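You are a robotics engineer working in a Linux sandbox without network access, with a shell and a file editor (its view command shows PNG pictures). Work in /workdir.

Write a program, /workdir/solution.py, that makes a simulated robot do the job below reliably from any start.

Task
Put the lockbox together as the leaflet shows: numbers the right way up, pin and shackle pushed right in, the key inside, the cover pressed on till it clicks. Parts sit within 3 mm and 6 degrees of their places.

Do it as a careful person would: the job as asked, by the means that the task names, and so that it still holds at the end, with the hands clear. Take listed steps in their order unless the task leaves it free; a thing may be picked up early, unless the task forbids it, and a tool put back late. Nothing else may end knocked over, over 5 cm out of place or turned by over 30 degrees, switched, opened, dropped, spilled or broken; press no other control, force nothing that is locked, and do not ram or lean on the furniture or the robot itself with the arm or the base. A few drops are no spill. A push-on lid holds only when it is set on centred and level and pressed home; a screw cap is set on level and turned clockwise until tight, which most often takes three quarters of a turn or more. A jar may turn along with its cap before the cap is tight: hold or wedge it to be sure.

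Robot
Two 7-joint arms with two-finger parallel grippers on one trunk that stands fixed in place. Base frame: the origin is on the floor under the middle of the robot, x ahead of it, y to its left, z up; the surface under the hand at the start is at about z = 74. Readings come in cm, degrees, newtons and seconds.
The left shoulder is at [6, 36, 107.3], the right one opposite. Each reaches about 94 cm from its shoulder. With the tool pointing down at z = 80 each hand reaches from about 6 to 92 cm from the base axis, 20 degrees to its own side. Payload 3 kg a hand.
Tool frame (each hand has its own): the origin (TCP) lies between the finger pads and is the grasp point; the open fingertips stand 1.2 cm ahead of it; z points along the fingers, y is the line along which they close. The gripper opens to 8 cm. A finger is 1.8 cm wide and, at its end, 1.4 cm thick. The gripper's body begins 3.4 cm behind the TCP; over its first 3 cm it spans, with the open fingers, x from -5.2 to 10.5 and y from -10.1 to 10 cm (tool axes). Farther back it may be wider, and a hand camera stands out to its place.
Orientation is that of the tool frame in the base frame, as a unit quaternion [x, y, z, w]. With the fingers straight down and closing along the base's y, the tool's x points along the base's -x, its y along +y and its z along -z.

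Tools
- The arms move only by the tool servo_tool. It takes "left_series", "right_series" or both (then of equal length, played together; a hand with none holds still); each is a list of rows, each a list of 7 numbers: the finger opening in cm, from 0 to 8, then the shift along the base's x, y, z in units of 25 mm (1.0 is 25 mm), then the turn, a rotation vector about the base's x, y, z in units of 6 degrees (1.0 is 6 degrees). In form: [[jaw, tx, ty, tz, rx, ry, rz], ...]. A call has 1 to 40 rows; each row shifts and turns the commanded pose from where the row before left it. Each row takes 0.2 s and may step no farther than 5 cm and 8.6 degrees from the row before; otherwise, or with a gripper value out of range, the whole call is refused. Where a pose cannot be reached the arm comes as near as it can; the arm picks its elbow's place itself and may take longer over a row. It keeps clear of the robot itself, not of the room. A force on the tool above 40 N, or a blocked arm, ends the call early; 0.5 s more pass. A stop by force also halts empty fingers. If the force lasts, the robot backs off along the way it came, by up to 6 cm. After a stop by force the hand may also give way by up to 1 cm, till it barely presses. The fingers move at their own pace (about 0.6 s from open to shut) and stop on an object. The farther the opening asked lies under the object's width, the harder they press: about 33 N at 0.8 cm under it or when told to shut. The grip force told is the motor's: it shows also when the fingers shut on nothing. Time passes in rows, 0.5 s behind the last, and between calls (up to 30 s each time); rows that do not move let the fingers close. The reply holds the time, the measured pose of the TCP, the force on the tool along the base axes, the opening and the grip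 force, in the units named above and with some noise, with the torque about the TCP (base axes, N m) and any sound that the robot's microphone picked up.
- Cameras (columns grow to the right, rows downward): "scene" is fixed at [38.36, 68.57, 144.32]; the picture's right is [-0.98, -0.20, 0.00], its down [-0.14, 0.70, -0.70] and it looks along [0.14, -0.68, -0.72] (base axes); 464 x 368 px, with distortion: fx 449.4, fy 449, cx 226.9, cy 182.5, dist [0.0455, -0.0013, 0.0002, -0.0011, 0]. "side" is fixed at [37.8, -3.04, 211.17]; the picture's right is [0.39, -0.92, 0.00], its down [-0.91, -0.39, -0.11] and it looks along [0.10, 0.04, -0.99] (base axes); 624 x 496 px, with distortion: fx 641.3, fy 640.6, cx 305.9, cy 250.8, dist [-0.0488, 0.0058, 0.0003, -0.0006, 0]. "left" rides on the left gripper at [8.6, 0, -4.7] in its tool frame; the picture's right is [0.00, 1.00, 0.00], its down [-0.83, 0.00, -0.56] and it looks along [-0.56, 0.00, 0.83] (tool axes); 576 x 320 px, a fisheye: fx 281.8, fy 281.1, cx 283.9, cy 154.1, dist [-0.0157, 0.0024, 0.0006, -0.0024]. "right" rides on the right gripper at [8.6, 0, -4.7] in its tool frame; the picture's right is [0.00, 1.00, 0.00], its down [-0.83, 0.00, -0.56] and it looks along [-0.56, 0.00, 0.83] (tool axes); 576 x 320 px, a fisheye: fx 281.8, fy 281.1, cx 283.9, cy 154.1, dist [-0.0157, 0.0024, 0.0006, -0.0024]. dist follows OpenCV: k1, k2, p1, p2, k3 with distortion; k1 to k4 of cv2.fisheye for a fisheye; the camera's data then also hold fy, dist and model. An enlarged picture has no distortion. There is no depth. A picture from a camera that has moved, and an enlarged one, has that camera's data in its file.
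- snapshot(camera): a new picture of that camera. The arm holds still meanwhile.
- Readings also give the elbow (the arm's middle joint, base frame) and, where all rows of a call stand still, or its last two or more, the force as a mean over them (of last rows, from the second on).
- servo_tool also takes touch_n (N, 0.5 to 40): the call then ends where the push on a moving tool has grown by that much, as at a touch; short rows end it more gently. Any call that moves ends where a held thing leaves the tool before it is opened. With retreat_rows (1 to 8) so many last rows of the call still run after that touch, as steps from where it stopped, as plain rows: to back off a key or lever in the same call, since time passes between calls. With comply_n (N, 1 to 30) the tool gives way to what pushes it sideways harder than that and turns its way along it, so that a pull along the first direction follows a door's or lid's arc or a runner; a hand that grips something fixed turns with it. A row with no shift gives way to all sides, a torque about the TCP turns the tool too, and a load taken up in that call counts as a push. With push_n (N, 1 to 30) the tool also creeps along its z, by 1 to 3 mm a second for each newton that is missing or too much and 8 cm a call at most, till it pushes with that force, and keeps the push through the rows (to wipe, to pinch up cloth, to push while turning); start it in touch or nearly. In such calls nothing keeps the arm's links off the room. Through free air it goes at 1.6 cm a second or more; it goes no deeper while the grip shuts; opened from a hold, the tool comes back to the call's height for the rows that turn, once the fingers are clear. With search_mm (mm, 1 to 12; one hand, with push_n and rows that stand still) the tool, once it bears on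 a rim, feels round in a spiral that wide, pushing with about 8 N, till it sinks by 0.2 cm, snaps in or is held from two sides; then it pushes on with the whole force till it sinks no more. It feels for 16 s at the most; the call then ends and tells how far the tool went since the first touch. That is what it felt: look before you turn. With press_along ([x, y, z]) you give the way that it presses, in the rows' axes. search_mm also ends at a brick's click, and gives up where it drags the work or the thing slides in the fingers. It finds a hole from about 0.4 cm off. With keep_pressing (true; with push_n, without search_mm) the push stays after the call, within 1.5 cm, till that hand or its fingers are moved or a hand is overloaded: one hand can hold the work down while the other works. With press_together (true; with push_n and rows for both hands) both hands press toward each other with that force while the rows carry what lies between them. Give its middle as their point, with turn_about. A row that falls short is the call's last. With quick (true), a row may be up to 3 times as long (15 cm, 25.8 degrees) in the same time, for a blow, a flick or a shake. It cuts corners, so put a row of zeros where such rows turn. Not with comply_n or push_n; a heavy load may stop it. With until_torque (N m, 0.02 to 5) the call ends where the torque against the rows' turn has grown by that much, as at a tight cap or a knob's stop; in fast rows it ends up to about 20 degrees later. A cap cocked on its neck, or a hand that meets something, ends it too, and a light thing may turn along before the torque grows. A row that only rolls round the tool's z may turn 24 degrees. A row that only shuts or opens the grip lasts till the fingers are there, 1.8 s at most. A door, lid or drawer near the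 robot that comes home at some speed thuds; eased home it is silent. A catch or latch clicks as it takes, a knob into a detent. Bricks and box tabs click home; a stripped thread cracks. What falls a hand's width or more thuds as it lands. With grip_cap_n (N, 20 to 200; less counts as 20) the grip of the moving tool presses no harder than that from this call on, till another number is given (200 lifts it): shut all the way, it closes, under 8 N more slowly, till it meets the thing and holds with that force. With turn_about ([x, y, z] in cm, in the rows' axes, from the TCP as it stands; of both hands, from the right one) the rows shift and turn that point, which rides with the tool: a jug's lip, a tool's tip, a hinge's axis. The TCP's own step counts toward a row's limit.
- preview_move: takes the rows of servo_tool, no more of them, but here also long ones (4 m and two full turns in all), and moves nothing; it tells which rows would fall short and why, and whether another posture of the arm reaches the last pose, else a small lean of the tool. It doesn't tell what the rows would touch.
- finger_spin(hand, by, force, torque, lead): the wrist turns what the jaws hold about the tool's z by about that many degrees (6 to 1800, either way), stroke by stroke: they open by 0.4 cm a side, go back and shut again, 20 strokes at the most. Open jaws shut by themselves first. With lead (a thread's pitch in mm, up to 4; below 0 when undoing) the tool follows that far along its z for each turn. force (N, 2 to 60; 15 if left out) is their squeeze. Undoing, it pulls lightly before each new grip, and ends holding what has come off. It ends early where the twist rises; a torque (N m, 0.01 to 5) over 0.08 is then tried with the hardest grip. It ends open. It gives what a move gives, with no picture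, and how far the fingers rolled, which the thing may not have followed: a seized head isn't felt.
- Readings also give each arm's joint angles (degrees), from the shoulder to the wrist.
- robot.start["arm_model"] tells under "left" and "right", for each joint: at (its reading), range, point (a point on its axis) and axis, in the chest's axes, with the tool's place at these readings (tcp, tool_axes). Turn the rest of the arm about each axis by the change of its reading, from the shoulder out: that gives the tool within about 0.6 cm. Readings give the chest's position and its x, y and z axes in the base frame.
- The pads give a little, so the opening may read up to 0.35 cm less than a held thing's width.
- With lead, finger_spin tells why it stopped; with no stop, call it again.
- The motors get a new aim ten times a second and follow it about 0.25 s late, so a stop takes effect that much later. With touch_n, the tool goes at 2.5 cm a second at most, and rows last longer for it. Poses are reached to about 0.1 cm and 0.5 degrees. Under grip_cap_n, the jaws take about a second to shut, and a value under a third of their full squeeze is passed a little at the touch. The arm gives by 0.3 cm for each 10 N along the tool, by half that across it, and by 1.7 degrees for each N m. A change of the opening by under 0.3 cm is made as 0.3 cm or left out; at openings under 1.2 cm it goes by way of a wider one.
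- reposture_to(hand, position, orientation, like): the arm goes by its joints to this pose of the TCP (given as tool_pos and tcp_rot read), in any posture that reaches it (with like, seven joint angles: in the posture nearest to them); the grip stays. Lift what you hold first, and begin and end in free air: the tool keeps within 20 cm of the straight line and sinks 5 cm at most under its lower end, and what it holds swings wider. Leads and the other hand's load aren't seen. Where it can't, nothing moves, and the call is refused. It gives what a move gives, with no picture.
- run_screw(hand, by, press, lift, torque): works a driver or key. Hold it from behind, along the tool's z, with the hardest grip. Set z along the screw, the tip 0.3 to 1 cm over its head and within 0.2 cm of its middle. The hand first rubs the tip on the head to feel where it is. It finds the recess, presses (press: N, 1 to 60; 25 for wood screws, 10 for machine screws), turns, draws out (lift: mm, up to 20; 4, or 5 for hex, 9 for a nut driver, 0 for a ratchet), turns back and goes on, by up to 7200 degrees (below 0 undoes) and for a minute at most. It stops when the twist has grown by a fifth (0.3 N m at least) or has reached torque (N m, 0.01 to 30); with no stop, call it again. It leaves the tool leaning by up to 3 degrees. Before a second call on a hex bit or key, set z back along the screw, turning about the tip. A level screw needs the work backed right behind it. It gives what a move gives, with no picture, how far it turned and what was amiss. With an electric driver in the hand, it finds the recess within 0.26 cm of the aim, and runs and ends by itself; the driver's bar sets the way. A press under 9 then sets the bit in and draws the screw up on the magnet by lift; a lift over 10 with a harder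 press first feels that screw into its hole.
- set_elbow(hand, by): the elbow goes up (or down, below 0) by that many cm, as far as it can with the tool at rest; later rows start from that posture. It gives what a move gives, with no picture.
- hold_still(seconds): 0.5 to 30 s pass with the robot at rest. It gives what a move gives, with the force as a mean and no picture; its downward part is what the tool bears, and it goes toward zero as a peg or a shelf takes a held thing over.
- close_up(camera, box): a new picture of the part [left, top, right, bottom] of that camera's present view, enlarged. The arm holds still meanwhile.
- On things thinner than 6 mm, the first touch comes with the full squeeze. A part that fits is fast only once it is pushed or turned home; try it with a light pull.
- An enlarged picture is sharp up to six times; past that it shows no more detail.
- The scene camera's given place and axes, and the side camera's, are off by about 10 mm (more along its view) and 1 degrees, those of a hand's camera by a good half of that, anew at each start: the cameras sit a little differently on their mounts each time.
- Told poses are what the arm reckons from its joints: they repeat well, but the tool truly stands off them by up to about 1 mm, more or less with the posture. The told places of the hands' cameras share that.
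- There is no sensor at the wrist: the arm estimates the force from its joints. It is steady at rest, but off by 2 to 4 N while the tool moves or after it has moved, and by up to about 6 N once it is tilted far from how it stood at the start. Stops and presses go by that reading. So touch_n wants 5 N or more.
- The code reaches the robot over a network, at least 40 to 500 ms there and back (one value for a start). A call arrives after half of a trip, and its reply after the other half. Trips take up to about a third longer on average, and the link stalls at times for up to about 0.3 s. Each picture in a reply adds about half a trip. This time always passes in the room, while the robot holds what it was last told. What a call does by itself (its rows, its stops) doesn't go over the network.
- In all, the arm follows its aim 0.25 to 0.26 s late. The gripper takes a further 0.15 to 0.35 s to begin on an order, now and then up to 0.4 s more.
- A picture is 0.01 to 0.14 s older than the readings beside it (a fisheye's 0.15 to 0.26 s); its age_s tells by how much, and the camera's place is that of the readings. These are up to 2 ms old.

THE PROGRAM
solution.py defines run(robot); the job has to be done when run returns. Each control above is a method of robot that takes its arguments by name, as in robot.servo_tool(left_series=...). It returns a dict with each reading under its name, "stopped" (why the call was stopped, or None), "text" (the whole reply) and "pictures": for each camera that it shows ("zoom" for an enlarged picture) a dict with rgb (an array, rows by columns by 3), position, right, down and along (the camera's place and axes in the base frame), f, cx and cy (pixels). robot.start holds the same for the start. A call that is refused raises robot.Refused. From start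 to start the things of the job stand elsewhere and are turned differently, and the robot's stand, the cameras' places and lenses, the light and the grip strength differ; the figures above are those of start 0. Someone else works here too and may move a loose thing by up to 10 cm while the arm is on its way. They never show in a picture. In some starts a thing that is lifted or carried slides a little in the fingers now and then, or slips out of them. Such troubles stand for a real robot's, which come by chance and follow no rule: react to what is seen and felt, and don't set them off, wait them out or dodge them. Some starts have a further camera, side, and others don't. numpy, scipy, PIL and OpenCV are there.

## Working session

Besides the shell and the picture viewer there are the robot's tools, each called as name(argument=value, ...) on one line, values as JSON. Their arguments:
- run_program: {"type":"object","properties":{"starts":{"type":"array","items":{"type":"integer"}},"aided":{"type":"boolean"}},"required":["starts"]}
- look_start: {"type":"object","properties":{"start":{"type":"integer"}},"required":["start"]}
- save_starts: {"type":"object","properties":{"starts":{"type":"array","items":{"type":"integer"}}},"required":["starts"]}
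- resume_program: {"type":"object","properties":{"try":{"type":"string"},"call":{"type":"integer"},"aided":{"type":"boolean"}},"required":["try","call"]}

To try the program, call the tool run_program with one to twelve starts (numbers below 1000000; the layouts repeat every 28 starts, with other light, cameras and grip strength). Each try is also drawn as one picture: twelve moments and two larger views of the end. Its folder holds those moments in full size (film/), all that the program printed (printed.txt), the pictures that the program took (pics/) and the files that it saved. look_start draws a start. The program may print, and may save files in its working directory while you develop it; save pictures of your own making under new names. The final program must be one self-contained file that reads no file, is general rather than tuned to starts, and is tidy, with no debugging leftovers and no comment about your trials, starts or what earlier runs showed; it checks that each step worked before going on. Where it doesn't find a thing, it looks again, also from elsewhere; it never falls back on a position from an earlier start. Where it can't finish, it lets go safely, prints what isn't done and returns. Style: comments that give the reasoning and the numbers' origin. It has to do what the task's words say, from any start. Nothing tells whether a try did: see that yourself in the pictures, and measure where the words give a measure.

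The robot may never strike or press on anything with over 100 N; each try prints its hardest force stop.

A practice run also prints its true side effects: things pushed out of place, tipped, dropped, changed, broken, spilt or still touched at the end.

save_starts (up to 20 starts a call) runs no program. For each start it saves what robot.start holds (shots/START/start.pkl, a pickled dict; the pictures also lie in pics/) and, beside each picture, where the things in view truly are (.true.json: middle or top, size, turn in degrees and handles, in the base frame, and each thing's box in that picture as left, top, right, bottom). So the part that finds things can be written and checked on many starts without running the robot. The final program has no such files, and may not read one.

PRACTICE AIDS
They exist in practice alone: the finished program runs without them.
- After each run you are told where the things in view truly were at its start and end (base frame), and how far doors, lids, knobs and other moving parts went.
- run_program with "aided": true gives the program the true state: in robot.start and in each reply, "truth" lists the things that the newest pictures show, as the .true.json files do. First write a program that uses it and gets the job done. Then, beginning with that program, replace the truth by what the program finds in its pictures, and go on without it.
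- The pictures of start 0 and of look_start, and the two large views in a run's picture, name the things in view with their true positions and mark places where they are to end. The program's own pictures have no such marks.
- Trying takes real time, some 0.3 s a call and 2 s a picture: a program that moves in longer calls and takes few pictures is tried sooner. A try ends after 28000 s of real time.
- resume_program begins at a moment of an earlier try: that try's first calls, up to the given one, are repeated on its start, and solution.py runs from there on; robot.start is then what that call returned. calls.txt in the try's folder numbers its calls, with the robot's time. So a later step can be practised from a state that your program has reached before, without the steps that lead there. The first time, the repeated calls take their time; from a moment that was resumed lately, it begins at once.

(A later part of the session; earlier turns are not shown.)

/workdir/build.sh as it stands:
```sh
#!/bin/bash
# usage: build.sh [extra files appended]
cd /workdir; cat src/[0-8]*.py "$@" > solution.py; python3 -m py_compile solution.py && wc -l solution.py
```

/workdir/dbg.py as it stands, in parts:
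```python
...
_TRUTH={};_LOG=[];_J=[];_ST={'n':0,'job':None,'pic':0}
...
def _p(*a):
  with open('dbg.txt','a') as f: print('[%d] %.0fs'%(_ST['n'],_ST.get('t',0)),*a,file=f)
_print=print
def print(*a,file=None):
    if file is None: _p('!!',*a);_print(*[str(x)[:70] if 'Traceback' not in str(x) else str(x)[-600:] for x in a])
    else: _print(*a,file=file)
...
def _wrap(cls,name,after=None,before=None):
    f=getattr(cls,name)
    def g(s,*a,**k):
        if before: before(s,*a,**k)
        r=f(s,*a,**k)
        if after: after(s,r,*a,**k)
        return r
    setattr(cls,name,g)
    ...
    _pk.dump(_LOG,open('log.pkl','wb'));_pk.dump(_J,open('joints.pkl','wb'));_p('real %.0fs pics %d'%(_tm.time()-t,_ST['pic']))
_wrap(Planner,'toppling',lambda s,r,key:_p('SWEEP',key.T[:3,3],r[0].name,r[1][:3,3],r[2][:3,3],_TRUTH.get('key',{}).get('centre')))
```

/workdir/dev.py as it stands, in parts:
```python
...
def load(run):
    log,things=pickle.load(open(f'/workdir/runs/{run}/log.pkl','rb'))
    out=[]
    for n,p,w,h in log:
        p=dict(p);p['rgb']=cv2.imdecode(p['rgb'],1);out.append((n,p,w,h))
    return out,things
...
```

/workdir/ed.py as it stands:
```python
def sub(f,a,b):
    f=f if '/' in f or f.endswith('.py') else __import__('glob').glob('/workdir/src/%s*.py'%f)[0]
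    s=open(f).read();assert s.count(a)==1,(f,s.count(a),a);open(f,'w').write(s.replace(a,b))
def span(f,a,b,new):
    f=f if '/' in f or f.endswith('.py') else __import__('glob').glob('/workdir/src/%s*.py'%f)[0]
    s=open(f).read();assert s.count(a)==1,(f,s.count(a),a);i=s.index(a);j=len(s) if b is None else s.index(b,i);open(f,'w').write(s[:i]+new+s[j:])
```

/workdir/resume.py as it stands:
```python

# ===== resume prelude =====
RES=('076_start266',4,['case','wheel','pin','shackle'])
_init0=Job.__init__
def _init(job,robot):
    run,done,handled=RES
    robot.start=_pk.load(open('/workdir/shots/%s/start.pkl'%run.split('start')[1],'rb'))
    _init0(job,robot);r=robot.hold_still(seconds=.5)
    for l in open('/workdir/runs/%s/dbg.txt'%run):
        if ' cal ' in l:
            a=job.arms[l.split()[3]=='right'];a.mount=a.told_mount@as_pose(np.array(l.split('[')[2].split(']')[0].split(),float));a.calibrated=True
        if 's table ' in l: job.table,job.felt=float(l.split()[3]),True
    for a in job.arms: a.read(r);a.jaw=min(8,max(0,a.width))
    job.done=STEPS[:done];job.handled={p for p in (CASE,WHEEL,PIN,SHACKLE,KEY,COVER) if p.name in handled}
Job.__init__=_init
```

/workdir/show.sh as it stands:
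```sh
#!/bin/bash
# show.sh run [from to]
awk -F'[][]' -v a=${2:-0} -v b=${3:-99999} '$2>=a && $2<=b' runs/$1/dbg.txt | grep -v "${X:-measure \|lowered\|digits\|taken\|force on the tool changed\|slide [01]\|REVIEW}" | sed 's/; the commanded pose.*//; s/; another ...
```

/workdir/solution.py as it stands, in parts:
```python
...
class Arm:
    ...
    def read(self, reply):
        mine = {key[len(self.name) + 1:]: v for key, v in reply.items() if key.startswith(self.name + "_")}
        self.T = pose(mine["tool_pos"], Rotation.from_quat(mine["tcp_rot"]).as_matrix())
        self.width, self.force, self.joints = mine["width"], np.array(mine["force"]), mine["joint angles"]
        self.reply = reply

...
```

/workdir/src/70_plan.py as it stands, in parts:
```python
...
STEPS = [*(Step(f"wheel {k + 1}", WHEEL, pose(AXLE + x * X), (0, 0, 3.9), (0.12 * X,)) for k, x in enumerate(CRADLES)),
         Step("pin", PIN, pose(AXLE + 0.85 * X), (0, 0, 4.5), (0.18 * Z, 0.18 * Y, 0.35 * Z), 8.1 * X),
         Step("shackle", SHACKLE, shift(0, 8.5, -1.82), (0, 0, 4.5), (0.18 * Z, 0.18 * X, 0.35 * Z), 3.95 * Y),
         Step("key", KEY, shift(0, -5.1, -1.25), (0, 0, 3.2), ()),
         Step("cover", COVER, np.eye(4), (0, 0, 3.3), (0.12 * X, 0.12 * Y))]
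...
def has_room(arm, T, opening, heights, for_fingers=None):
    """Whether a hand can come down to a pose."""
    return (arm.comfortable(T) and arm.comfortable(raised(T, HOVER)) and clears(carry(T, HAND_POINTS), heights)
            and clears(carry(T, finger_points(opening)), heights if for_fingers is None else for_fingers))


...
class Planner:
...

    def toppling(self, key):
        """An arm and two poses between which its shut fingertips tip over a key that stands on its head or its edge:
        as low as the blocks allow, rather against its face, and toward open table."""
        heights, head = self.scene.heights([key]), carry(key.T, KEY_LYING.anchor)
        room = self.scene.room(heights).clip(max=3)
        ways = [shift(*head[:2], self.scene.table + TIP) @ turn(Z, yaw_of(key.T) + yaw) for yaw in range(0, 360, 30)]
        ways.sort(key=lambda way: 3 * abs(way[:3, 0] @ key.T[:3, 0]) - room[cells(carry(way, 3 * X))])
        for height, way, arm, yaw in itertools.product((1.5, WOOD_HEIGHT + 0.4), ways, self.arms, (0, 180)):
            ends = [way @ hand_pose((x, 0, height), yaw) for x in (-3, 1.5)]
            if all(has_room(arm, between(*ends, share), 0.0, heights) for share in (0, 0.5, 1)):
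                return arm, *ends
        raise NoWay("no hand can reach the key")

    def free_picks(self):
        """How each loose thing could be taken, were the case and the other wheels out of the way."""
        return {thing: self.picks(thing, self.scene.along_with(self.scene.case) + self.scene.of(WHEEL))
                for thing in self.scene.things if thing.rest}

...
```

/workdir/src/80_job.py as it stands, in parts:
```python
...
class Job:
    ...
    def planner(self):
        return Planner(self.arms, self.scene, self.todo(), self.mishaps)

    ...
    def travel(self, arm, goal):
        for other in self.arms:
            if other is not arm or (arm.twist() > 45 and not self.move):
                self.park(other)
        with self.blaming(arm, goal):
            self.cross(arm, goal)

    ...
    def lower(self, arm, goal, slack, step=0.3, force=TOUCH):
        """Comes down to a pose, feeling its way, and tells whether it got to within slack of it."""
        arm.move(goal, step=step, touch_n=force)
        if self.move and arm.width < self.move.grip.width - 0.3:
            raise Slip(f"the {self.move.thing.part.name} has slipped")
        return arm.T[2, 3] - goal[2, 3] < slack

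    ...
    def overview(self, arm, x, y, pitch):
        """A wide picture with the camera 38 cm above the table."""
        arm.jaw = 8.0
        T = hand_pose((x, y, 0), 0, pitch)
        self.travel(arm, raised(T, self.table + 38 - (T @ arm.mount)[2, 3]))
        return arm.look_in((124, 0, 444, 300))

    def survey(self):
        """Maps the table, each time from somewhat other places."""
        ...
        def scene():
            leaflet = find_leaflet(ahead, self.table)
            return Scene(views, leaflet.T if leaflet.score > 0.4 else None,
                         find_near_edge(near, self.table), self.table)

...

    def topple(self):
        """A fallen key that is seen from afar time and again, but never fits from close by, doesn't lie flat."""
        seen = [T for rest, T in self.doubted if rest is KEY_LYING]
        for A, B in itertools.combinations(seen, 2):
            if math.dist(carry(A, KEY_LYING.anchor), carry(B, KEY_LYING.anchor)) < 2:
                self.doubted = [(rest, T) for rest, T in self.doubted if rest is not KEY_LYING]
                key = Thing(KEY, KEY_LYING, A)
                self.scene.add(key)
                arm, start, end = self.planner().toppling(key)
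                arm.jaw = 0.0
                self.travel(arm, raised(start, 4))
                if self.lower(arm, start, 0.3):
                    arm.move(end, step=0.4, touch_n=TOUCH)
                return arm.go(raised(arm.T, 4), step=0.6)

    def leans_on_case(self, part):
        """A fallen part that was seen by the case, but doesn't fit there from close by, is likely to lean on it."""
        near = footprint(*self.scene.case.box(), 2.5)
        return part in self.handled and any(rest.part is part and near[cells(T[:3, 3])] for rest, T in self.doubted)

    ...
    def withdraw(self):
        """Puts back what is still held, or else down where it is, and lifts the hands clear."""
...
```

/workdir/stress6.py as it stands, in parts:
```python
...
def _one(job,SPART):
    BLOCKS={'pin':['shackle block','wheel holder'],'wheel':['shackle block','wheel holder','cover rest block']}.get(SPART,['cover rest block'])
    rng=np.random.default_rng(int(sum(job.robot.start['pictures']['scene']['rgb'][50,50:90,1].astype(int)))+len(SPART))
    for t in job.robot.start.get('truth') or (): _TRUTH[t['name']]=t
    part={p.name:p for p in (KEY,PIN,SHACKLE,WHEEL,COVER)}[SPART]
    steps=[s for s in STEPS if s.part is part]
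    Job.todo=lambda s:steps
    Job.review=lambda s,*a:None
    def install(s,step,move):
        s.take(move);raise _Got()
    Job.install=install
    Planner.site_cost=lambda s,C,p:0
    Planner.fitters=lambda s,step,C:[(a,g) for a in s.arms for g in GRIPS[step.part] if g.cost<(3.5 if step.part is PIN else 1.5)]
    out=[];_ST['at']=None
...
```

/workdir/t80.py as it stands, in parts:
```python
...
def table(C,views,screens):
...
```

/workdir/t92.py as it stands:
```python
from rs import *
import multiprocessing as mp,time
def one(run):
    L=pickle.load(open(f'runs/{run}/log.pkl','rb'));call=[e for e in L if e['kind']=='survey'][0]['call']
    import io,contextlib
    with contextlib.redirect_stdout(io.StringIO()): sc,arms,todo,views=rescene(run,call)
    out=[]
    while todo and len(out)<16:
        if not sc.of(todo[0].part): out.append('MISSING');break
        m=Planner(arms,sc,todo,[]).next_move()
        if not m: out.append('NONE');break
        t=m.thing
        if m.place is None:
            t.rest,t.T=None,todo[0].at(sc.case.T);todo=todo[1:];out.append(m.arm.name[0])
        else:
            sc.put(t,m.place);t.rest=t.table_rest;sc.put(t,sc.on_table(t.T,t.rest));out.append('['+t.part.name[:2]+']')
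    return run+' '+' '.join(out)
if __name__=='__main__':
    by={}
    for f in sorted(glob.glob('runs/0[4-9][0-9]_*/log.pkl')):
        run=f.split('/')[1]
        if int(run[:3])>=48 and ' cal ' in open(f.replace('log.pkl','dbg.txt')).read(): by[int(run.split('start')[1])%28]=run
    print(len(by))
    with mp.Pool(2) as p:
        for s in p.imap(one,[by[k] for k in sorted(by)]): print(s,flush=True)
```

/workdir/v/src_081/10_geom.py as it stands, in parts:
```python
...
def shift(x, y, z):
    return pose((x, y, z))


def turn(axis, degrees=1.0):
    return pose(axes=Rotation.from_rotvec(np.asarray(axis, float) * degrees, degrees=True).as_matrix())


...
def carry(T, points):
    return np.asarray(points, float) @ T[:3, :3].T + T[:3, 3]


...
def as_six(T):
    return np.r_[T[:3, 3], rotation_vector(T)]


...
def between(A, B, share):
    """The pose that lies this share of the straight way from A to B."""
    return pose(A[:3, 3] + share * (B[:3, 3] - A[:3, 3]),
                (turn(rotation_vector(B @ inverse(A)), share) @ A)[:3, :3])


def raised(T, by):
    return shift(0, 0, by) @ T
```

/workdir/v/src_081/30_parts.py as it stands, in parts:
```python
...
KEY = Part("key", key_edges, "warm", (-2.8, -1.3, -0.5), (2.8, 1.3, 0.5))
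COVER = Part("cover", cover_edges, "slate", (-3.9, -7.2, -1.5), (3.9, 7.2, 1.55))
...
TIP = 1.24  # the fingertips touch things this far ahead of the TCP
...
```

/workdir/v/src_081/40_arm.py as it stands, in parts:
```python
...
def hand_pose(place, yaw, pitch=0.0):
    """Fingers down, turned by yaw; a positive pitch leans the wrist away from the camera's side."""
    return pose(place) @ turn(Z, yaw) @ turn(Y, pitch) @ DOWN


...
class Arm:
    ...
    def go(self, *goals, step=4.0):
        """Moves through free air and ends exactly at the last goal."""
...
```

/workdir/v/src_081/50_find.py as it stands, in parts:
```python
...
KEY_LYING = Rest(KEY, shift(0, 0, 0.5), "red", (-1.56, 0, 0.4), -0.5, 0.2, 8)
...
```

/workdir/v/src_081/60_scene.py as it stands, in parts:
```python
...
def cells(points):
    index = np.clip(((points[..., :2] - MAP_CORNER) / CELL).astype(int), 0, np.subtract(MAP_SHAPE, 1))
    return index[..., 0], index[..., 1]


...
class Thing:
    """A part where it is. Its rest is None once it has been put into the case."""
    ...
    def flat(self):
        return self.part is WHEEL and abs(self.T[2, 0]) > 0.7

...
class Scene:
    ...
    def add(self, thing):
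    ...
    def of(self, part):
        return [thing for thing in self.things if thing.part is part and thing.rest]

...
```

```bash
cd /workdir; python3 - <<'E'
from ed import *
span('70','''    def toppling(self, key):''','''    def free_picks(self):''','''    def toppling(self, key, height):
        """An arm and two poses between which its shut fingertips push at a key's head from the side, if there is
        room: rather against its face, and toward open table."""
        heights, head = self.scene.heights([key]), carry(key.T, KEY_LYING.anchor)
        room = self.scene.room(heights).clip(max=3)
        ways = [shift(*head[:2], self.scene.table + height + TIP) @ turn(Z, yaw) for yaw in range(0, 360, 15)]
        ways.sort(key=lambda way: 3 * abs(way[:3, 0] @ key.T[:3, 0]) - room[cells(carry(way, 3 * X))])
        for way, arm, yaw in itertools.product(ways, self.arms, (0, 180)):
            ends = [way @ hand_pose(x * X, yaw) for x in (-3.2, 1.5)]
            if all(has_room(arm, between(*ends, share), 0.0, heights) for share in (0, 0.5, 1)):
                return arm, *ends
        return None

''')
span('80','''    def topple(self):''','''    def leans_on_case(self, part):''','''    def topple(self):
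        """A fallen key that is seen from afar time and again, but never fits from close by, doesn't lie flat."""
        seen = [T for rest, T in self.doubted if rest is KEY_LYING]
        key = next((Thing(KEY, KEY_LYING, A) for A, B in itertools.combinations(seen, 2)
                    if math.dist(carry(A, KEY_LYING.anchor), carry(B, KEY_LYING.anchor)) < 2), None)
        if key:
            self.doubted = [(rest, T) for rest, T in self.doubted if rest is not KEY_LYING]
            self.scene.add(key)
            # It stands 5.6 cm high on its head and 2.5 on its edge. Pushed much lower down, it would only slide.
            for arm, start, end in filter(None, (self.planner().toppling(key, height) for height in (3.8, 2.15))):
                arm.jaw = 0.0
                self.travel(arm, raised(start, 3))
                if self.lower(arm, start, 0.3):
                    arm.go(start, end, step=2.5)
                arm.go(raised(arm.T, 4), step=0.6)

''')
sub('dbg.py',"""_wrap(Planner,'toppling',lambda s,r,key:_p('SWEEP',key.T[:3,3],""","""_wrap(Planner,'toppling',lambda s,r,key,h:_p('SWEEP',h,None) if not r else _p('SWEEP',h,key.T[:3,3],""")
sub('stress6.py',"steps=[s for s in STEPS if s.part is part]","steps=[s for s in STEPS if s.part is part or s.part is COVER]")
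E
cat > x2.py <<'E'

def _exp(job):
    Job.todo=lambda s:STEPS[-2:]
    Job.review=lambda s,*a:None
    job.handled={KEY};job.withdraw()
    for k in range(3):
        job.survey();key=job.scene.of(KEY)
        _print('before',_TRUTH.get('door key'),[as_six(t.T) for t in key])
        T=key[0].T;job.scene.things.remove(key[0]);job.doubted=[(KEY_LYING,T)]*2
        job.topple()
        job.overview(job.arms[0],58,10,15);_print('after',_TRUTH.get('door key'))
        if _TRUTH['door key']['centre'][2]<74.7: break
Job.work=_exp
E
sed -i "s/^RES=.*/RES=('083_start1179',0,['key'])/" resume.py; ./build.sh dbg.py resume.py x2.py; ls shots | grep -c .; ls shots/1179 2>&1; sed -n 925,936p runs/083_start1179/calls.txt | cut -c1-120
```

```text
2432 solution.py
120
ls: cannot access 'shots/1179': No such file or directory
925 1204.6 s servo_tool
926 1205.6 s servo_tool
927 1206.8 s servo_tool
928 1206.9 s preview_move
929 1210.6 s servo_tool
930 1211.6 s servo_tool
931 1212.6 s servo_tool
932 1212.8 s close_up
933 1218.2 s preview_move
934 1224.7 s servo_tool
935 1225.8 s servo_tool
936 1229.4 s servo_tool
```

save_starts(starts=[1179,1202])

```text
shots/1179: start.pkl, pics/000_scene.true.json, pics/000_right.true.json, pics/000_left.true.json, pics/000_side.true.json
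shots/1202: start.pkl, pics/000_scene.true.json, pics/000_right.true.json, pics/000_left.true.json, pics/000_side.true.json
```

resume_program(try="083_start1179", call=932, aided=true)

```text
start 1179: the program ran to its end; ended at 1323 s after 79 calls; force stops 0; side effects: none; picture: runs/085_start1179/film.png
truly, at the start (base frame, cm): lockbox case middle [78.0, 6.8, 75.9], turned -64.0 degrees; number wheel middle [72.5, 17.1, 75.5], turned 87.0 degrees; number wheel middle [70.8, -25.5, 75.5], turned 99.0 degrees; number wheel middle [53.8, -7.1, 75.5], turned -175.0 degrees; axle pin middle [47.1, -20.7, 74.5], turned 31.0 degrees; steel shackle middle [82.3, -12.4, 76.2], turned -117.0 degrees; door key middle [53.6, 1.4, 74.5], turned -147.0 degrees; lockbox cover middle [69.7, 28.2, 76.4], turned -1.0 degrees; cover rest block middle [74.7, 32.7, 75.2], turned -67.0 degrees; wheel holder middle [66.0, -15.0, 74.8], turned -90.0 degrees; shackle block middle [81.1, -11.8, 74.9], turned -117.0 degrees
truly, at the end (base frame, cm): lockbox case middle [78.0, 6.8, 75.9], turned -64.0 degrees; number wheel middle [72.5, 17.1, 75.5], turned 87.0 degrees; number wheel middle [70.8, -25.5, 75.5], turned 99.0 degrees; number wheel middle [53.8, -7.1, 75.5], turned -175.0 degrees; axle pin middle [47.1, -20.7, 74.5], turned 31.0 degrees; steel shackle middle [82.3, -12.4, 76.2], turned -117.0 degrees; door key middle [66.0, 12.4, 74.5], turned -75.0 degrees; lockbox cover middle [69.7, 28.2, 76.4], turned -1.0 degrees; wheel holder middle [66.0, -15.0, 74.8], turned -90.0 degrees; cover rest block middle [74.7, 32.7, 75.2], turned -67.0 degrees; shackle block middle [81.1, -11.8, 74.9], turned -117.0 degrees
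before {'name': 'door key', 'centre': [67.2, 12.7, 75.3], 'size': [5.6, 2.6, 1.0], 'yaw': -76.0, 'tilt': 90, 'foot_top_z': [74.0, 76.6]} [array([ 67.51,  12.92,  74.5 ,  -0.  ,  -0.  , -67.92])]
after {'name': 'door key', 'centre': [66.0, 12.4, 74.5], 'size': [5.6, 2.6, 1.0], 'yaw': -75.0, 'tilt': 180, 'foot_top_z': [74.0, 75.0]}
not done: key, cover
```

```bash
cd /workdir; grep "SWEEP\|lowered\|stop" runs/085_start1179/dbg.txt; python3 - <<'E'
import json,glob,collections
c=collections.Counter()
for f in glob.glob('shots/*/pics/000_scene.true.json'):
    d=json.load(open(f));d=d if isinstance(d,list) else d.get('things',d.get('truth',[]))
    for t in d:
        if 'key' in t['name'] or 'shackle'==t['name'][-7:]: c[t['name'],t.get('tilt')]+=1
print(c)
E
./build.sh dbg.py stress6.py
```

```text
[53] 1271s SWEEP 3.8 [67.51 12.92 74.5 ] left [70.02 15.2  79.04] [65.48 13.98 79.04] None
[62] 1297s   lowered [ 0.08 -0.01 -0.04] [-0.7  0.2  1.3] rows left None
[66] 1303s SWEEP 2.15 [67.51 12.92 74.5 ] left [70.02 15.2  77.39] [65.48 13.98 77.39] None
[71] 1310s   lowered [-0.03 -0.02 -0.01] [ 0.7 -0.8  2.3] rows left None
Counter({('steel shackle', 0): 122, ('door key', 0): 118, ('door key', 1): 4})
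2464 solution.py
```

run_program(starts=[1190,1201,1202,1203], aided=true)

```text
start 1190: the program ran to its end; ended at 1904 s after 1394 calls; force stops 0; side effects: none; picture: runs/086_start1190/film.png
truly, at the start (base frame, cm): lockbox case middle [71.4, 4.9, 75.9], turned -110.0 degrees; number wheel middle [85.4, 8.1, 75.5], turned 78.0 degrees; number wheel middle [55.1, 7.1, 75.5], turned -100.0 degrees; number wheel middle [78.4, -27.1, 75.5], turned 180.0 degrees; axle pin middle [57.5, -19.7, 74.5], turned -125.0 degrees; steel shackle middle [84.7, -13.0, 76.2], turned -97.0 degrees; door key middle [67.3, 19.8, 74.5], turned -35.0 degrees; lockbox cover middle [81.0, 26.0, 76.4], turned -125.0 degrees; wheel holder middle [71.0, -15.0, 74.8], turned -90.0 degrees; cover rest block middle [84.0, 20.0, 75.2], turned -108.0 degrees; shackle block middle [83.4, -12.9, 74.9], turned -97.0 degrees
truly, at the end (base frame, cm): lockbox case middle [46.1, 3.8, 75.9], turned -125.0 degrees; number wheel middle [85.4, 8.1, 75.5], turned 78.0 degrees; number wheel middle [55.1, 7.1, 75.5], turned -100.0 degrees; number wheel middle [78.4, -27.1, 75.5], turned 180.0 degrees; axle pin middle [57.5, -19.7, 74.5], turned -125.0 degrees; steel shackle middle [84.7, -13.0, 76.2], turned -97.0 degrees; door key middle [81.5, 19.0, 77.5], turned -128.0 degrees; lockbox cover middle [46.2, 26.0, 75.2], turned 70.0 degrees
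the key isn't where it was seen; looking again
the key isn't where it was seen; looking again
the key isn't where it was seen; looking again
the key isn't where it was seen; looking again
the key isn't where it was seen; looking again
the key isn't where it was seen; looking again
the key isn't where it was seen; looking again
the key isn't where it was seen; looking again
the key isn't where it was seen; looking again
the key isn't where it was seen; looking again
the key isn't where it was seen; looking again
the key isn't where it was seen; looking again
the key isn't where it was seen; looking again
the key isn't where it was seen; looking again
STRESS key ok1 ok1 FAIL17
not done: key, cover

start 1201: the program ran to its end; ended at 1251 s after 892 calls; force stops 1, the hardest at 40 N; side effects: none; picture: runs/086_start1201/film.png
truly, at the start (base frame, cm): lockbox case middle [74.8, -2.7, 75.9], turned -111.0 degrees; number wheel middle [46.9, -17.9, 75.5], turned -161.0 degrees; number wheel middle [66.8, -15.4, 75.5], turned -90.0 degrees; number wheel middle [52.1, -27.1, 75.5], turned -35.0 degrees; axle pin middle [60.1, -30.8, 75.5], turned -80.0 degrees; steel shackle middle [75.7, -25.1, 76.2], turned -73.0 degrees; door key middle [61.5, 10.5, 74.5], turned -167.0 degrees; lockbox cover middle [69.1, 25.1, 76.6], turned 3.0 degrees; wheel holder middle [62.1, -26.2, 74.8], turned -80.0 degrees; shackle block middle [74.4, -25.5, 74.9], turned -73.0 degrees; cover rest block middle [68.9, 21.0, 75.2], turned -85.0 degrees
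truly, at the end (base frame, cm): lockbox case middle [74.8, -2.7, 75.9], turned -111.0 degrees; number wheel middle [46.9, -17.9, 75.5], turned -161.0 degrees; number wheel middle [66.8, -15.4, 75.5], turned -90.0 degrees; number wheel middle [52.1, -27.1, 75.5], turned -35.0 degrees; axle pin middle [60.1, -30.8, 75.5], turned -80.0 degrees; steel shackle middle [75.7, -25.1, 76.2], turned -73.0 degrees; door key middle [61.7, 31.2, 74.5], turned 157.0 degrees; lockbox cover middle [46.0, 24.0, 75.2], turned 78.0 degrees; cover rest block middle [68.9, 21.0, 75.2], turned -85.0 degrees
the key isn't where it was seen; looking again
the key isn't where it was seen; looking again
STRESS key ok1 ok1 ok1 ok1 ok6
not done: key, cover

start 1202: the program ran to its end; ended at 827 s after 613 calls; force stops 0; side effects: none; picture: runs/086_start1202/film.png
truly, at the start (base frame, cm): lockbox case middle [72.6, 3.6, 75.9], turned -14.0 degrees; number wheel middle [72.6, 22.4, 75.5], turned -151.0 degrees; number wheel middle [60.3, 2.6, 75.5], turned -104.0 degrees; number wheel middle [59.4, 10.7, 75.5], turned -74.0 degrees; axle pin middle [44.9, -15.4, 74.5], turned 161.0 degrees; steel shackle middle [72.7, -14.1, 76.2], turned -95.0 degrees; door key middle [51.0, 26.8, 74.5], turned 62.0 degrees; lockbox cover middle [64.6, 33.5, 76.5], turned 166.0 degrees; cover rest block middle [65.3, 30.8, 75.2], turned -91.0 degrees; wheel holder middle [61.0, -15.0, 74.8], turned -90.0 degrees; shackle block middle [71.4, -14.0, 74.9], turned -95.0 degrees; leaflet middle [93.6, -0.8, 87.3], turned -98.0 degrees
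truly, at the end (base frame, cm): lockbox case middle [72.6, 3.6, 75.9], turned -14.0 degrees; number wheel middle [73.4, 21.0, 75.5], turned -152.0 degrees; number wheel middle [60.3, 2.6, 75.5], turned -104.0 degrees; number wheel middle [59.4, 10.7, 75.5], turned -74.0 degrees; axle pin middle [44.9, -15.4, 74.5], turned 161.0 degrees; steel shackle middle [72.7, -14.1, 76.2], turned -95.0 degrees; door key middle [69.9, 23.3, 74.5], turned 123.0 degrees; lockbox cover middle [64.3, 33.4, 76.5], turned 162.0 degrees; cover rest block middle [64.7, 30.6, 75.2], turned -95.0 degrees; leaflet middle [93.6, -0.8, 87.3], turned -98.0 degrees; shackle block middle [71.4, -14.0, 74.9], turned -95.0 degrees; wheel holder middle [61.0, -15.0, 74.8], turned -90.0 degrees
the fingers were stopped on their way to the key; looking again
STRESS key ok1 ok2 ok1 ok2 ok1
not done: key, cover

start 1203: the program ran to its end; ended at 1220 s after 1014 calls; force stops 0; side effects: none; picture: runs/086_start1203/film.png
truly, at the start (base frame, cm): lockbox case middle [70.7, 11.5, 75.9], turned 116.0 degrees; number wheel middle [49.2, -10.1, 75.5], turned 169.0 degrees; number wheel middle [71.2, -22.4, 75.5], turned -50.0 degrees; number wheel middle [49.0, -17.7, 75.5], turned -60.0 degrees; axle pin middle [61.6, -26.7, 74.5], turned 157.0 degrees; steel shackle middle [73.0, -4.0, 76.2], turned -100.0 degrees; door key middle [56.5, 17.3, 74.5], turned -18.0 degrees; lockbox cover middle [74.2, 38.6, 76.0], turned 96.0 degrees; cover rest block middle [74.9, 30.6, 75.2], turned -120.0 degrees; wheel holder middle [61.0, -15.0, 74.8], turned -90.0 degrees; leaflet middle [95.3, 16.1, 87.3], turned -94.0 degrees; shackle block middle [71.7, -3.8, 74.9], turned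 -100.0 degrees
truly, at the end (base frame, cm): lockbox case middle [46.1, 12.0, 75.9], turned -124.0 degrees; number wheel middle [49.2, -10.1, 75.5], turned 169.0 degrees; number wheel middle [71.2, -22.4, 75.5], turned -50.0 degrees; number wheel middle [49.0, -17.7, 75.5], turned -60.0 degrees; axle pin middle [61.6, -26.7, 74.5], turned 157.0 degrees; steel shackle middle [73.0, -4.0, 76.2], turned -100.0 degrees; door key middle [80.0, 19.6, 75.3], turned -43.0 degrees; lockbox cover middle [74.1, 38.7, 76.0], turned 96.0 degrees
the key isn't where it was seen; looking again
the key isn't where it was seen; looking again
the key isn't where it was seen; looking again
the key isn't where it was seen; looking again
the key isn't where it was seen; looking again
the key isn't where it was seen; looking again
there is no way to get at the key; looking again
the fingers were stopped on their way to the key; looking again
the fingers were stopped on their way to the key; looking again
the fingers were stopped on their way to the key; looking again
the key isn't where it was seen; looking again
the fingers were stopped on their way to the key; looking again
the fingers were stopped on their way to the key; looking again
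STRESS key ok1 FAIL14
not done: key, cover
```

```bash
cd /workdir; for s in 1190 1201 1203; do echo == $s; grep "STRESS\|SURVEY\|SWEEP\|FALLEN key\|measure key\|PLAN\|lost\|40 N" runs/086_start$s/dbg.txt | cut -c1-160 | awk '{a[NR]=$0} /STRESS dropped/{n=NR} END{for(i=n;i<=NR&&i<n+24;i++)print a[i]}'; done; grep -B6 -A2 "40 N" runs/086_start1201/dbg.txt | cut -c1-220
```

```text
== 1190
[212] 304s STRESS dropped [79.62 15.91 75.2 ] -108.93081416990724
[279] 394s   FALLEN key 0.22 3 [83.13 20.45 77.27] [36. 10.] off [-0.63 -0.54  2.75]
[352] 493s   FALLEN key 0.19 3 [83.3  19.4  75.83] [-2. 31.] off [-0.93 -0.13  1.31]
[421] 586s   FALLEN key 0.27 3 [83.31 19.04 75.82] [ 4. 41.] off [-0.85 -0.1   1.3 ]
[493] 684s   FALLEN key 0.26 3 [83.13 20.44 77.33] [36. 16.] off [-0.65 -0.53  2.81]
[544] 736s SURVEY case(71.4 5.0 -110) cover(81.0 26.2 -124)
[544] 736s SWEEP 3.8 None
[544] 736s SWEEP 2.15 None
[613] 840s   FALLEN key 0.25 3 [82.7  20.36 76.95] [44. -3.] off [-1.33  0.1   2.43]
[680] 930s   FALLEN key 0.25 3 [82.97 20.34 77.15] [36. 16.] off [-0.77 -0.6   2.63]
[749] 1024s   FALLEN key 0.25 3 [82.99 20.24 76.67] [33. -1.] off [-0.86 -0.36  2.15]
[820] 1121s   FALLEN key 0.22 3 [83.1  19.48 76.53] [38. 28.] off [-1.09  0.28  2.01]
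[871] 1174s SURVEY case(71.4 5.0 -110) cover(80.9 26.2 -124)
[871] 1174s SWEEP 3.8 None
[871] 1174s SWEEP 2.15 None
[961] 1314s   FALLEN key 0.26 3 [83.39 20.09 75.95] [ -0. -29.] off [-0.48 -0.4   1.43]
[1033] 1411s   FALLEN key 0.26 3 [83.08 20.26 76.58] [33. -9.] off [-0.77  0.06  2.06]
[1098] 1505s   FALLEN key 0.22 3 [83.13 20.47 77.31] [37. 10.] off [-0.61 -0.43  2.79]
[1168] 1600s   FALLEN key 0.24 3 [83.3  19.92 75.71] [ -9. -27.] off [-0.62 -0.63  1.19]
[1224] 1657s SURVEY case(45.9 4.0 -125) cover(81.1 26.2 -124)
[1224] 1657s SWEEP 3.8 None
[1224] 1657s SWEEP 2.15 None
[1320] 1809s   FALLEN key 0.23 3 [82.95 19.2  75.65] [-16. -42.] off [-0.89  0.43  1.13]
[1392] 1898s   FALLEN key 0.21 3 [80.44 18.08 75.02] [-36.  -8.] off [-0.23 -0.11  0.5 ]
== 1201
[465] 674s STRESS dropped [63.49 24.33 75.2 ] 123.18961079202892
[528] 756s   FALLEN key 0.19 3 [63.45 26.25 74.96] [-10.  37.] off [-0.08  0.26  0.46]
[595] 841s   FALLEN key 0.22 3 [62.86 28.09 76.84] [32. -2.] off [ 0.11 -0.35  2.34]
[643] 897s SURVEY case(74.9 -2.6 -111) cover(46.0 23.9 77)
[643] 897s SWEEP 3.8 [63.53 25.99 74.5 ] left [67.2  26.61 79.04] [62.66 27.82 79.04] None
[654] 926s SWEEP 2.15 [63.53 25.99 74.5 ] left [66.88 29.04 77.39] [62.81 26.69 77.39] None
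[733] 1031s   FALLEN key 0.76 3 [61.44 28.71 74.61] [ 3. -1.] off [0.11 0.09 0.11]
[733] 1031s SURVEY case(74.8 -2.7 -111) cover(45.9 24.0 78) key(61.4 28.7 157)
[733] 1031s PLAN key : key at [61.4 28.7] 157, left arm, cost -1.5 (grip 0 lean 0) -> [61.44 31.71] 157
[739] 1041s    stop stopped in row 4 (left hand): the force on the tool passed its limit at 40 N (the readings are from after the stop); the commanded pose is n
[807] 1129s   FALLEN key 0.75 3 [61.63 29.22 74.58] [1. 2.] off [0.07 0.06 0.08]
[807] 1129s SURVEY case(74.8 -2.6 -111) cover(46.0 24.0 78) key(61.6 29.2 156)
[807] 1129s PLAN key : key at [61.6 29.2] 156, left arm, cost -1.5 (grip 0 lean 0) -> [61.63 31.22] 156
[869] 1210s SURVEY case(74.9 -2.6 -111) cover(46.0 23.9 77) key(61.6 31.1 157)
[869] 1210s PLAN key : key at [61.6 31.1] 157, left arm, cost 0.5 (grip 0 lean 0) 
[873] 1221s   measure key 0.74 [-0.07 -0.09 -0.    0.01]
[876] 1225s   measure key 0.75 [-0.03 -0.03  0.   -0.01]
[882] 1234s STRESS result ok6
== 1203
[100] 131s STRESS dropped [76.93 24.69 75.2 ] -137.19086222047335
[164] 207s   FALLEN key 0.30 3 [77.52 24.2  76.05] [39.  6.] off [-1.05  0.25  1.6 ]
[230] 283s   FALLEN key 0.26 3 [77.67 24.28 75.84] [30. 14.] off [-0.38 -0.12  1.39]
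[302] 367s   FALLEN key 0.29 3 [77.8  22.65 73.92] [-38. -32.] off [-0.69  0.51 -0.53]
[363] 439s   FALLEN key 0.31 3 [77.59 24.25 75.15] [-20.   3.] off [-0.8   0.34  0.7 ]
[430] 518s   FALLEN key 0.28 3 [77.59 24.15 76.02] [38. -3.] off [-0.56 -0.25  1.57]
[502] 599s   FALLEN key 0.27 3 [77.78 22.82 73.95] [-40. -29.] off [-0.68  0.63 -0.5 ]
[557] 654s SURVEY case(70.8 11.4 115) cover(74.3 38.7 95)
[557] 654s SWEEP 3.8 [78.57 23.95 74.45] left [75.65 25.87 78.99] [78.   21.8  78.99] None
[565] 677s SWEEP 2.15 [78.57 23.95 74.45] left [74.16 22.27 77.34] [78.7  23.49 77.34] None
[628] 743s SURVEY case(70.8 11.4 115) cover(74.2 38.7 96) key(80.7 20.0 -43)
[628] 743s PLAN key : none
[703] 831s SURVEY case(46.2 11.9 -124) cover(74.3 38.8 95) key(80.6 20.0 -45)
[703] 831s PLAN key : key at [80.6 20. ] -45, left arm, cost -1.2 (grip 0 lean 0) -> [77.55 18.03] -45
[763] 901s SURVEY case(46.2 11.9 -124) cover(74.3 38.8 95) key(80.7 20.0 -46)
[763] 901s PLAN key : key at [80.7 20. ] -46, left arm, cost -1.2 (grip 0 lean 0) -> [77.74 17.97] -46
[822] 971s SURVEY case(46.2 11.9 -124) cover(74.2 38.7 96) key(80.6 19.9 -47)
[822] 971s PLAN key : key at [80.6 19.9] -47, left arm, cost -1.2 (grip 0 lean 0) -> [77.62 17.94] -47
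[884] 1045s SURVEY case(46.2 12.0 -124) cover(74.0 38.5 96) key(80.6 20.0 -41)
[884] 1045s PLAN key : key at [80.6 20. ] -41, left arm, cost 1.6 (grip 1 lean 11) 
[889] 1060s   measure key 0.26 [ 1.2  -0.41  0.   -6.56]
[945] 1115s SURVEY case(46.2 11.9 -124) cover(74.2 38.7 95) key(80.7 20.0 -46)
[945] 1115s PLAN key : key at [80.7 20. ] -46, left arm, cost -0.6 (grip 0 lean 0) -> [77.73 18.02] -46
[1005] 1196s SURVEY case(46.2 12.0 -124) cover(74.3 38.7 95) key(80.8 19.9 -48)
[659] 934s   lowered [-0.04 -0.02 -0.02] [-0.6 -0.2 -0.5] rows left None
[733] 1031s   FALLEN key 0.76 3 [61.44 28.71 74.61] [ 3. -1.] off [0.11 0.09 0.11]
[733] 1031s SURVEY case(74.8 -2.7 -111) cover(45.9 24.0 78) key(61.4 28.7 157)
[733] 1031s PLAN key : key at [61.4 28.7] 157, left arm, cost -1.5 (grip 0 lean 0) -> [61.44 31.71] 157
[738] 1037s    stop stopped in row 15 (left hand): the force on the tool changed by as much as was asked; the  []
[738] 1041s   lowered [ 0.04 -0.04  0.85] [ 0.6  0.4 -1.6] rows left None
[739] 1041s    stop stopped in row 4 (left hand): the force on the tool passed its limit at 40 N (the readings are from after the stop); the commanded pose is now the measured one []
[807] 1129s   FALLEN key 0.75 3 [61.63 29.22 74.58] [1. 2.] off [0.07 0.06 0.08]
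[807] 1129s SURVEY case(74.8 -2.6 -111) cover(46.0 24.0 78) key(61.6 29.2 156)
```

```bash
cd /workdir; ./build.sh; awk 'length>120{print FILENAME": "FNR": "length}' solution.py; python3 - <<'E'
import ast,re,collections
s=open('solution.py').read();t=ast.parse(s)
words=collections.Counter(re.findall(r'[A-Za-z_]\w*',re.sub(r'""".*?"""|#.*','',s,flags=0)))
names=set()
for n in ast.walk(t):
    if isinstance(n,(ast.FunctionDef,ast.ClassDef)): names.add(n.name)
    if isinstance(n,ast.Name) and isinstance(n.ctx,ast.Store): names.add(n.id)
    if isinstance(n,ast.Attribute) and isinstance(n.ctx,ast.Store): names.add(n.attr)
    if isinstance(n,ast.alias): names.add(n.asname or n.name)
print([n for n in names if words[n]<2])
for f in ast.walk(t):
    if isinstance(f,ast.FunctionDef):
        loads={n.id for n in ast.walk(f) if isinstance(n,ast.Name) and isinstance(n.ctx,ast.Load)}
        st={n.id for n in ast.walk(f) if isinstance(n,ast.Name) and isinstance(n.ctx,ast.Store)}|{a.arg for a in f.args.args}
        u=st-loads-{'_','self'}
        if u: print(f.name,u)
E
grep -n -i "start [0-9]\|trial\|debug\|earlier run\|truth\|TODO:" solution.py; cat src/20_view.py; (OMP_NUM_THREADS=1 python3 t92.py > t92.out 2>&1 &)
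```

```text
2283 solution.py
['run']
letter_edges {'eye'}
leaflet_edges {'eye'}


# ---------------------------------------------------------------------------
# Pictures, and fitting a part's edges to them
# ---------------------------------------------------------------------------

class View:
    """An enlarged (hence undistorted) picture, the pose of the tool, and that of the camera on the tool."""

    def __init__(self, picture, tool, mount):
        self.rgb = picture["rgb"]
        self.f, self.centre = picture["f"], np.array([picture["cx"], picture["cy"]])
        self.tool, self.camera = tool, tool @ mount
        self.channels = {}

    @property
    def eye(self):
        return self.camera[:3, 3]

    def project(self, points):
        seen = carry(inverse(self.camera), points)
        return seen[..., :2] / np.maximum(seen[..., 2:], 1e-3) * self.f + self.centre

    def rays(self, pixels):
        flat = (np.asarray(pixels, float) - self.centre) / self.f
        return unit(np.concatenate([flat, np.ones_like(flat[..., :1])], -1) @ self.camera[:3, :3].T)

    def on_level(self, pixels, z):
        rays = self.rays(pixels)
        return self.eye + rays * ((z - self.eye[2]) / rays[..., 2:])

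    def channel(self, name):
        """A picture in which the part is dark. Logarithms make a step independent of the light."""
        if name not in self.channels:
            logs = np.log(cv2.GaussianBlur(self.rgb.astype(np.float32), (0, 0), 0.9) + 20)
            self.channels[name] = logs @ np.float32(CHANNELS[name])
        return self.channels[name]

    def slopes(self, name, sigma):
        """A channel's slopes, downward and across, after a blur of about sigma pixels."""
        sigma = 1.2 ** round(math.log(max(sigma, 1.0), 1.2))
        if (name, sigma) not in self.channels:
            self.channels[name, sigma] = np.gradient(cv2.GaussianBlur(self.channel(name), (0, 0), sigma) * sigma)
        return self.channels[name, sigma]

    def holds(self, pixels):
        u, v = pixels[..., 0], pixels[..., 1]
        return (u >= 0) & (v >= 0) & (u <= self.rgb.shape[1] - 1) & (v <= self.rgb.shape[0] - 1)

    def sample(self, image, pixels):
        return ndimage.map_coordinates(image, [pixels[..., 1], pixels[..., 0]], order=1, cval=np.nan)


# Weights of log red, green and blue.
CHANNELS = {"grey": (1 / 3, 1 / 3, 1 / 3), "slate": (1.3, 0.0, -0.3), "brass": (-0.4, -0.6, 1.0),
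            "steel": (1.0, 0.0, -1.0), "warm": (-1.0, 0.0, 1.0), "red": (-1.0, 1.0, 0.0)}

# Samples of a part's edges: points, their tangents, and vectors toward the darker side
# (zero where either side may be the darker one).
Edges = namedtuple("Edges", "points along inward")


def join(*edges):
    return Edges(*(np.concatenate(column) for column in zip(*edges)))


def select(edges, keep):
    return Edges(*(column[keep] for column in edges))


def either_way(edges):
    return edges._replace(inward=0 * edges.inward)


def line(a, b, inward, spacing=0.25):
    a, b = np.array(a, float), np.array(b, float)
    length = np.linalg.norm(b - a)
    # The ends are left out: the picture is blurred round a corner.
    margin = min(0.12 / length, 0.2)
    shares = np.linspace(margin, 1 - margin, max(3, int(length / spacing)))[:, None]
    ones = np.ones_like(shares)
    return Edges(a + shares * (b - a), ones * (b - a) / length, ones * np.asarray(inward, float))


def opening(x0, x1, y0, y1, z, dark=1.0):
    """The rim of a rectangular opening in a level face."""
    return join(line((x0, y0, z), (x1, y0, z), Y * dark), line((x0, y1, z), (x1, y1, z), -Y * dark),
                line((x0, y0, z), (x0, y1, z), X * dark), line((x1, y0, z), (x1, y1, z), -X * dark))


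def box_outline(low, high, eye):
    """The edges of a dark box at which a face that the eye sees meets one that it doesn't."""
    corners = np.array([low, high], float)
    seen = np.array([eye < corners[0], eye > corners[1]])
    found = []
    for k in range(3):
        i, j = (k + 1) % 3, (k + 2) % 3
        for side_i, side_j in np.ndindex(2, 2):
            if seen[side_i, i] != seen[side_j, j]:
                ends = corners.copy()
                ends[:, i], ends[:, j] = corners[side_i, i], corners[side_j, j]
                found.append(line(*ends, corners.mean(0) - ends.mean(0)))
    return join(*found)


def rod_outline(axis, along, radius, eye, dark=1.0):
    """Both outlines of a round rod, given points on its axis and its direction there."""
    along = np.broadcast_to(along, axis.shape)
    sight = eye - axis
    sight -= along * (sight * along).sum(1, keepdims=True)
    # Where the rod points at the eye, the two outlines meet.
    lean = radius / np.maximum(np.linalg.norm(sight, axis=1, keepdims=True), radius)
    sides = [unit(sight) * lean + sign * np.cross(along, unit(sight)) * np.sqrt(1 - lean ** 2)
             for sign in (1, -1)]
    return join(*(Edges(axis + radius * side, along, -side * dark) for side in sides))


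def ring(x, radius, count=48):
    """A circle round the x axis; inward points to its middle."""
    angle = np.linspace(0, 2 * np.pi, count, endpoint=False)[:, None]
    out = np.cos(angle) * Y + np.sin(angle) * Z
    return Edges(x * X + radius * out, np.cross(X, out), -out)


def placed(T, edges):
    return Edges(carry(T, edges.points), edges.along @ T[:3, :3].T, edges.inward @ T[:3, :3].T)


def facing(edges, eye):
    """How squarely the eye looks at the outer side of each edge, from -1 to 1."""
    return -(unit(eye - edges.points) * edges.inward).sum(1)


def behind_box(points, eye, low, high):
    """Which points a box hides from the eye."""
    way = eye - points
    way = np.where(abs(way) < 1e-9, 1e-9, way)
    a, b = (np.asarray(low) - points) / way, (np.asarray(high) - points) / way
    enter, leave = np.minimum(a, b).max(-1), np.maximum(a, b).min(-1)
    return (enter < leave) & (leave > 0) & (enter < 1)


Trace = namedtuple("Trace", "points pixels normals signed")


def trace(model, T, view, screens):
    """Where a model's visible edges lie in a view; screens are posed boxes that hide things."""
    edges = model(carry(inverse(T), view.eye))
    points = carry(T, edges.points)
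    shown = np.ones(len(points), bool)
    for S, low, high in screens:
        shown &= ~behind_box(carry(inverse(S), points), carry(inverse(S), view.eye), low, high)
    edges, points = select(edges, shown), points[shown]
    pixels = view.project(points)
    normals = unit(view.project(carry(T, edges.points + 0.01 * edges.along)) - pixels)[:, ::-1] * (1, -1)
    darker = (normals * (view.project(carry(T, edges.points + 0.01 * edges.inward)) - pixels)).sum(1)
    return Trace(points, pixels, normals * np.where(darker > 0, -1, 1)[:, None], edges.inward.any(1))


def find_edges(view, channel, traced, reach):
    """For each traced point: how many pixels along its normal the best edge lies, and its slope."""
    steps = np.arange(-reach - 2, reach + 3)
    tangents = traced.normals[:, ::-1] * (1, -1)
    grid = (traced.pixels[:, None, None] + traced.normals[:, None, None] * steps[:, None, None]
            + tangents[:, None, None] * np.array([-3, -1.5, 0, 1.5, 3])[:, None])
    profile = view.sample(view.channel(channel), grid).mean(2)
    slope = (profile[:, 2:] - profile[:, :-2]) / 2
    inside = np.isfinite(slope).all(1)
    slope = np.nan_to_num(np.where(traced.signed[:, None], slope, abs(slope)))
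    a, b, c = slope[:, :-2], slope[:, 1:-1], slope[:, 2:]
    # The root keeps a strong edge farther off from outbidding a clear one close by.
    merit = np.sqrt(np.maximum(b, 0)) * ((b >= a) & (b >= c)) * (1 - 0.6 * (steps[2:-2] / reach) ** 2)
    rows, best = np.arange(len(merit)), merit.argmax(1)
    a, b, c = a[rows, best], b[rows, best], c[rows, best]
    offset = steps[2:-2][best] + np.clip(0.5 * (a - c) / np.minimum(a - 2 * b + c, -1e-9), -0.5, 0.5)
    return offset, np.where(merit[rows, best] > 0, b, 0), inside


FAINTEST_EDGE = 0.012  # slope of the log picture per pixel; the grain stays under half of this

Fit = namedtuple("Fit", "T score")


def best_fit(fits):
    return max(fits, key=lambda found: found.score)


def fit(models, T, views, spread, channel="grey", reach=0.3, screens=(), prior=None):
    """Moves a part's pose T till its edges lie on those of the views.

    models gives the part's edges for an eye (one for all views, or one each). spread tells how far
    the part may be from the prior, along and about its own axes. reach (cm) is how far off an edge
    is looked for at first. The score is the share of the edges in view that were found in place.
    """
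    models = models if isinstance(models, list) else [models] * len(views)
    prior = T if prior is None else prior
    stiffness = np.diag(1 / np.asarray(spread, float) ** 2)
    for share in (1, 1, 0.7, 0.5, 0.3, 0.15, 0, 0):
        rows, misses, trusts, widths, count, near = [], [], [], [], 0, 1.5
        for model, view in zip(models, views):
            traced = trace(model, T, view, screens)
            seen = carry(inverse(view.camera), traced.points)
            if not len(seen):
                continue
            scale = view.f / max(np.median(seen[:, 2]), 1)
            near = max(near, 0.035 * scale)  # the shapes are known to about a third of a millimetre
            pixels = int(np.clip(share * reach * scale, max(3, 0.035 * scale + 1), 60))
            offset, slope, inside = find_edges(view, channel, traced, pixels)
            # How an edge's pixel moves along its normal when its point moves, in the part's axes.
            pull = np.c_[traced.normals, -(traced.normals * seen[:, :2]).sum(1) / seen[:, 2]]
            pull = (pull * view.f / seen[:, 2:]) @ (inverse(T) @ view.camera)[:3, :3].T
            lever = np.cross(carry(inverse(T), traced.points), pull) * math.radians(1)
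            good = inside & (slope > FAINTEST_EDGE)
            count += inside.sum()
            rows.append(np.c_[pull, lever][good])
            misses.append(offset[good])
            trusts.append(np.minimum(slope[good] / (3 * FAINTEST_EDGE), 1))
            widths.append(np.full(good.sum(), pixels / 3))
        if count < 12:
            return Fit(T, 0.0)
        rows, misses, trusts, widths = (np.concatenate(v) for v in (rows, misses, trusts, widths))
        step, away = np.zeros(6), as_six(inverse(prior) @ T)
        for _ in range(6):
            weights = trusts / (1 + ((misses - rows @ step) / widths) ** 2) ** 2 / (2 * widths) ** 2
            information = rows.T @ (rows * weights[:, None]) + stiffness
            step = np.linalg.solve(information, rows.T @ (misses * weights) - stiffness @ away)
        T = T @ as_pose(step)
        score = (abs(misses - rows @ step) < near).sum() / count
    return Fit(T, score)


def merits(models, T, views, moves, channel="grey", blur=0.15, screens=()):
    """For each pose T @ move: how well the part's edges meet the blurred edges of the views (-1 to 1)."""
    models = models if isinstance(models, list) else [models] * len(views)
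    merit = np.zeros(len(moves))
    for model, view in zip(models, views):
        traced = trace(model, T, view, screens)
        keep = slice(None, None, 1 + len(traced.points) // 120)
        own = carry(inverse(T), traced.points[keep])
        own = np.float32(np.c_[own, np.ones(len(own))].T)
        down, across = view.slopes(channel, blur * view.f / np.linalg.norm(view.eye - T[:3, 3]))
        normals, (height, width) = np.float32(traced.normals[keep]), down.shape
        lens = np.c_[np.diag([view.f, view.f, 1])[:, :2], (*view.centre, 1), np.zeros(3)]
        projections = np.float32(lens @ inverse(view.camera) @ T @ moves)
        for first in range(0, len(moves), 1000):
            u, v, depth = projections[first:first + 1000].transpose(1, 0, 2) @ own
            u, v = (np.rint(w / np.maximum(depth, 0.1)).astype(np.int32) for w in (u, v))
            inside = (u >= 0) & (v >= 0) & (u < width) & (v < height)
            index = (v * width + u) * inside
            slope = across.take(index) * normals[:, 0] + down.take(index) * normals[:, 1]
            slope = np.where(traced.signed[keep], slope, abs(slope))
            # Saturating the slope counts edges rather than their contrast.
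            merit[first:first + 1000] += (np.tanh(slope / 0.12) * inside).sum(1) / max(own.shape[1], 1)
    return merit / len(views)


def search(models, T, views, moves, channel="grey", blur=0.15, screens=()):
    merit = merits(models, T, views, moves, channel, blur, screens)
    return Fit(T @ moves[merit.argmax()], merit.max())


def grid(*ranges):
    """All poses with each of the six numbers taken from its range, given as (half width, step)."""
    axes = [np.arange(-round(r[0] / r[1]), round(r[0] / r[1]) + 1) * r[1] if r else [0] for r in ranges]
    six = np.stack(np.meshgrid(*axes, indexing="ij"), -1).reshape(-1, 6).astype(float)
    moves = np.tile(np.eye(4), (len(six), 1, 1))
    moves[:, :3, :3] = Rotation.from_rotvec(six[:, 3:], degrees=True).as_matrix()
    moves[:, :3, 3] = six[:, :3]
    return moves
```

```bash
cd /workdir; cp -r src v/src_086; ./build.sh dbg.py; cat brief.sh
```

```text
2404 solution.py
#!/bin/bash
X="measure \|held .* \[\|digits\|taken\|slide [01]\|REVIEW\|unwound\|review.*True\|review.*False\|lowered\|force on the tool changed\| cal \|slide_home True\|press_on True" W=${W:-175} ./show.sh "$@" | uniq -f2
```

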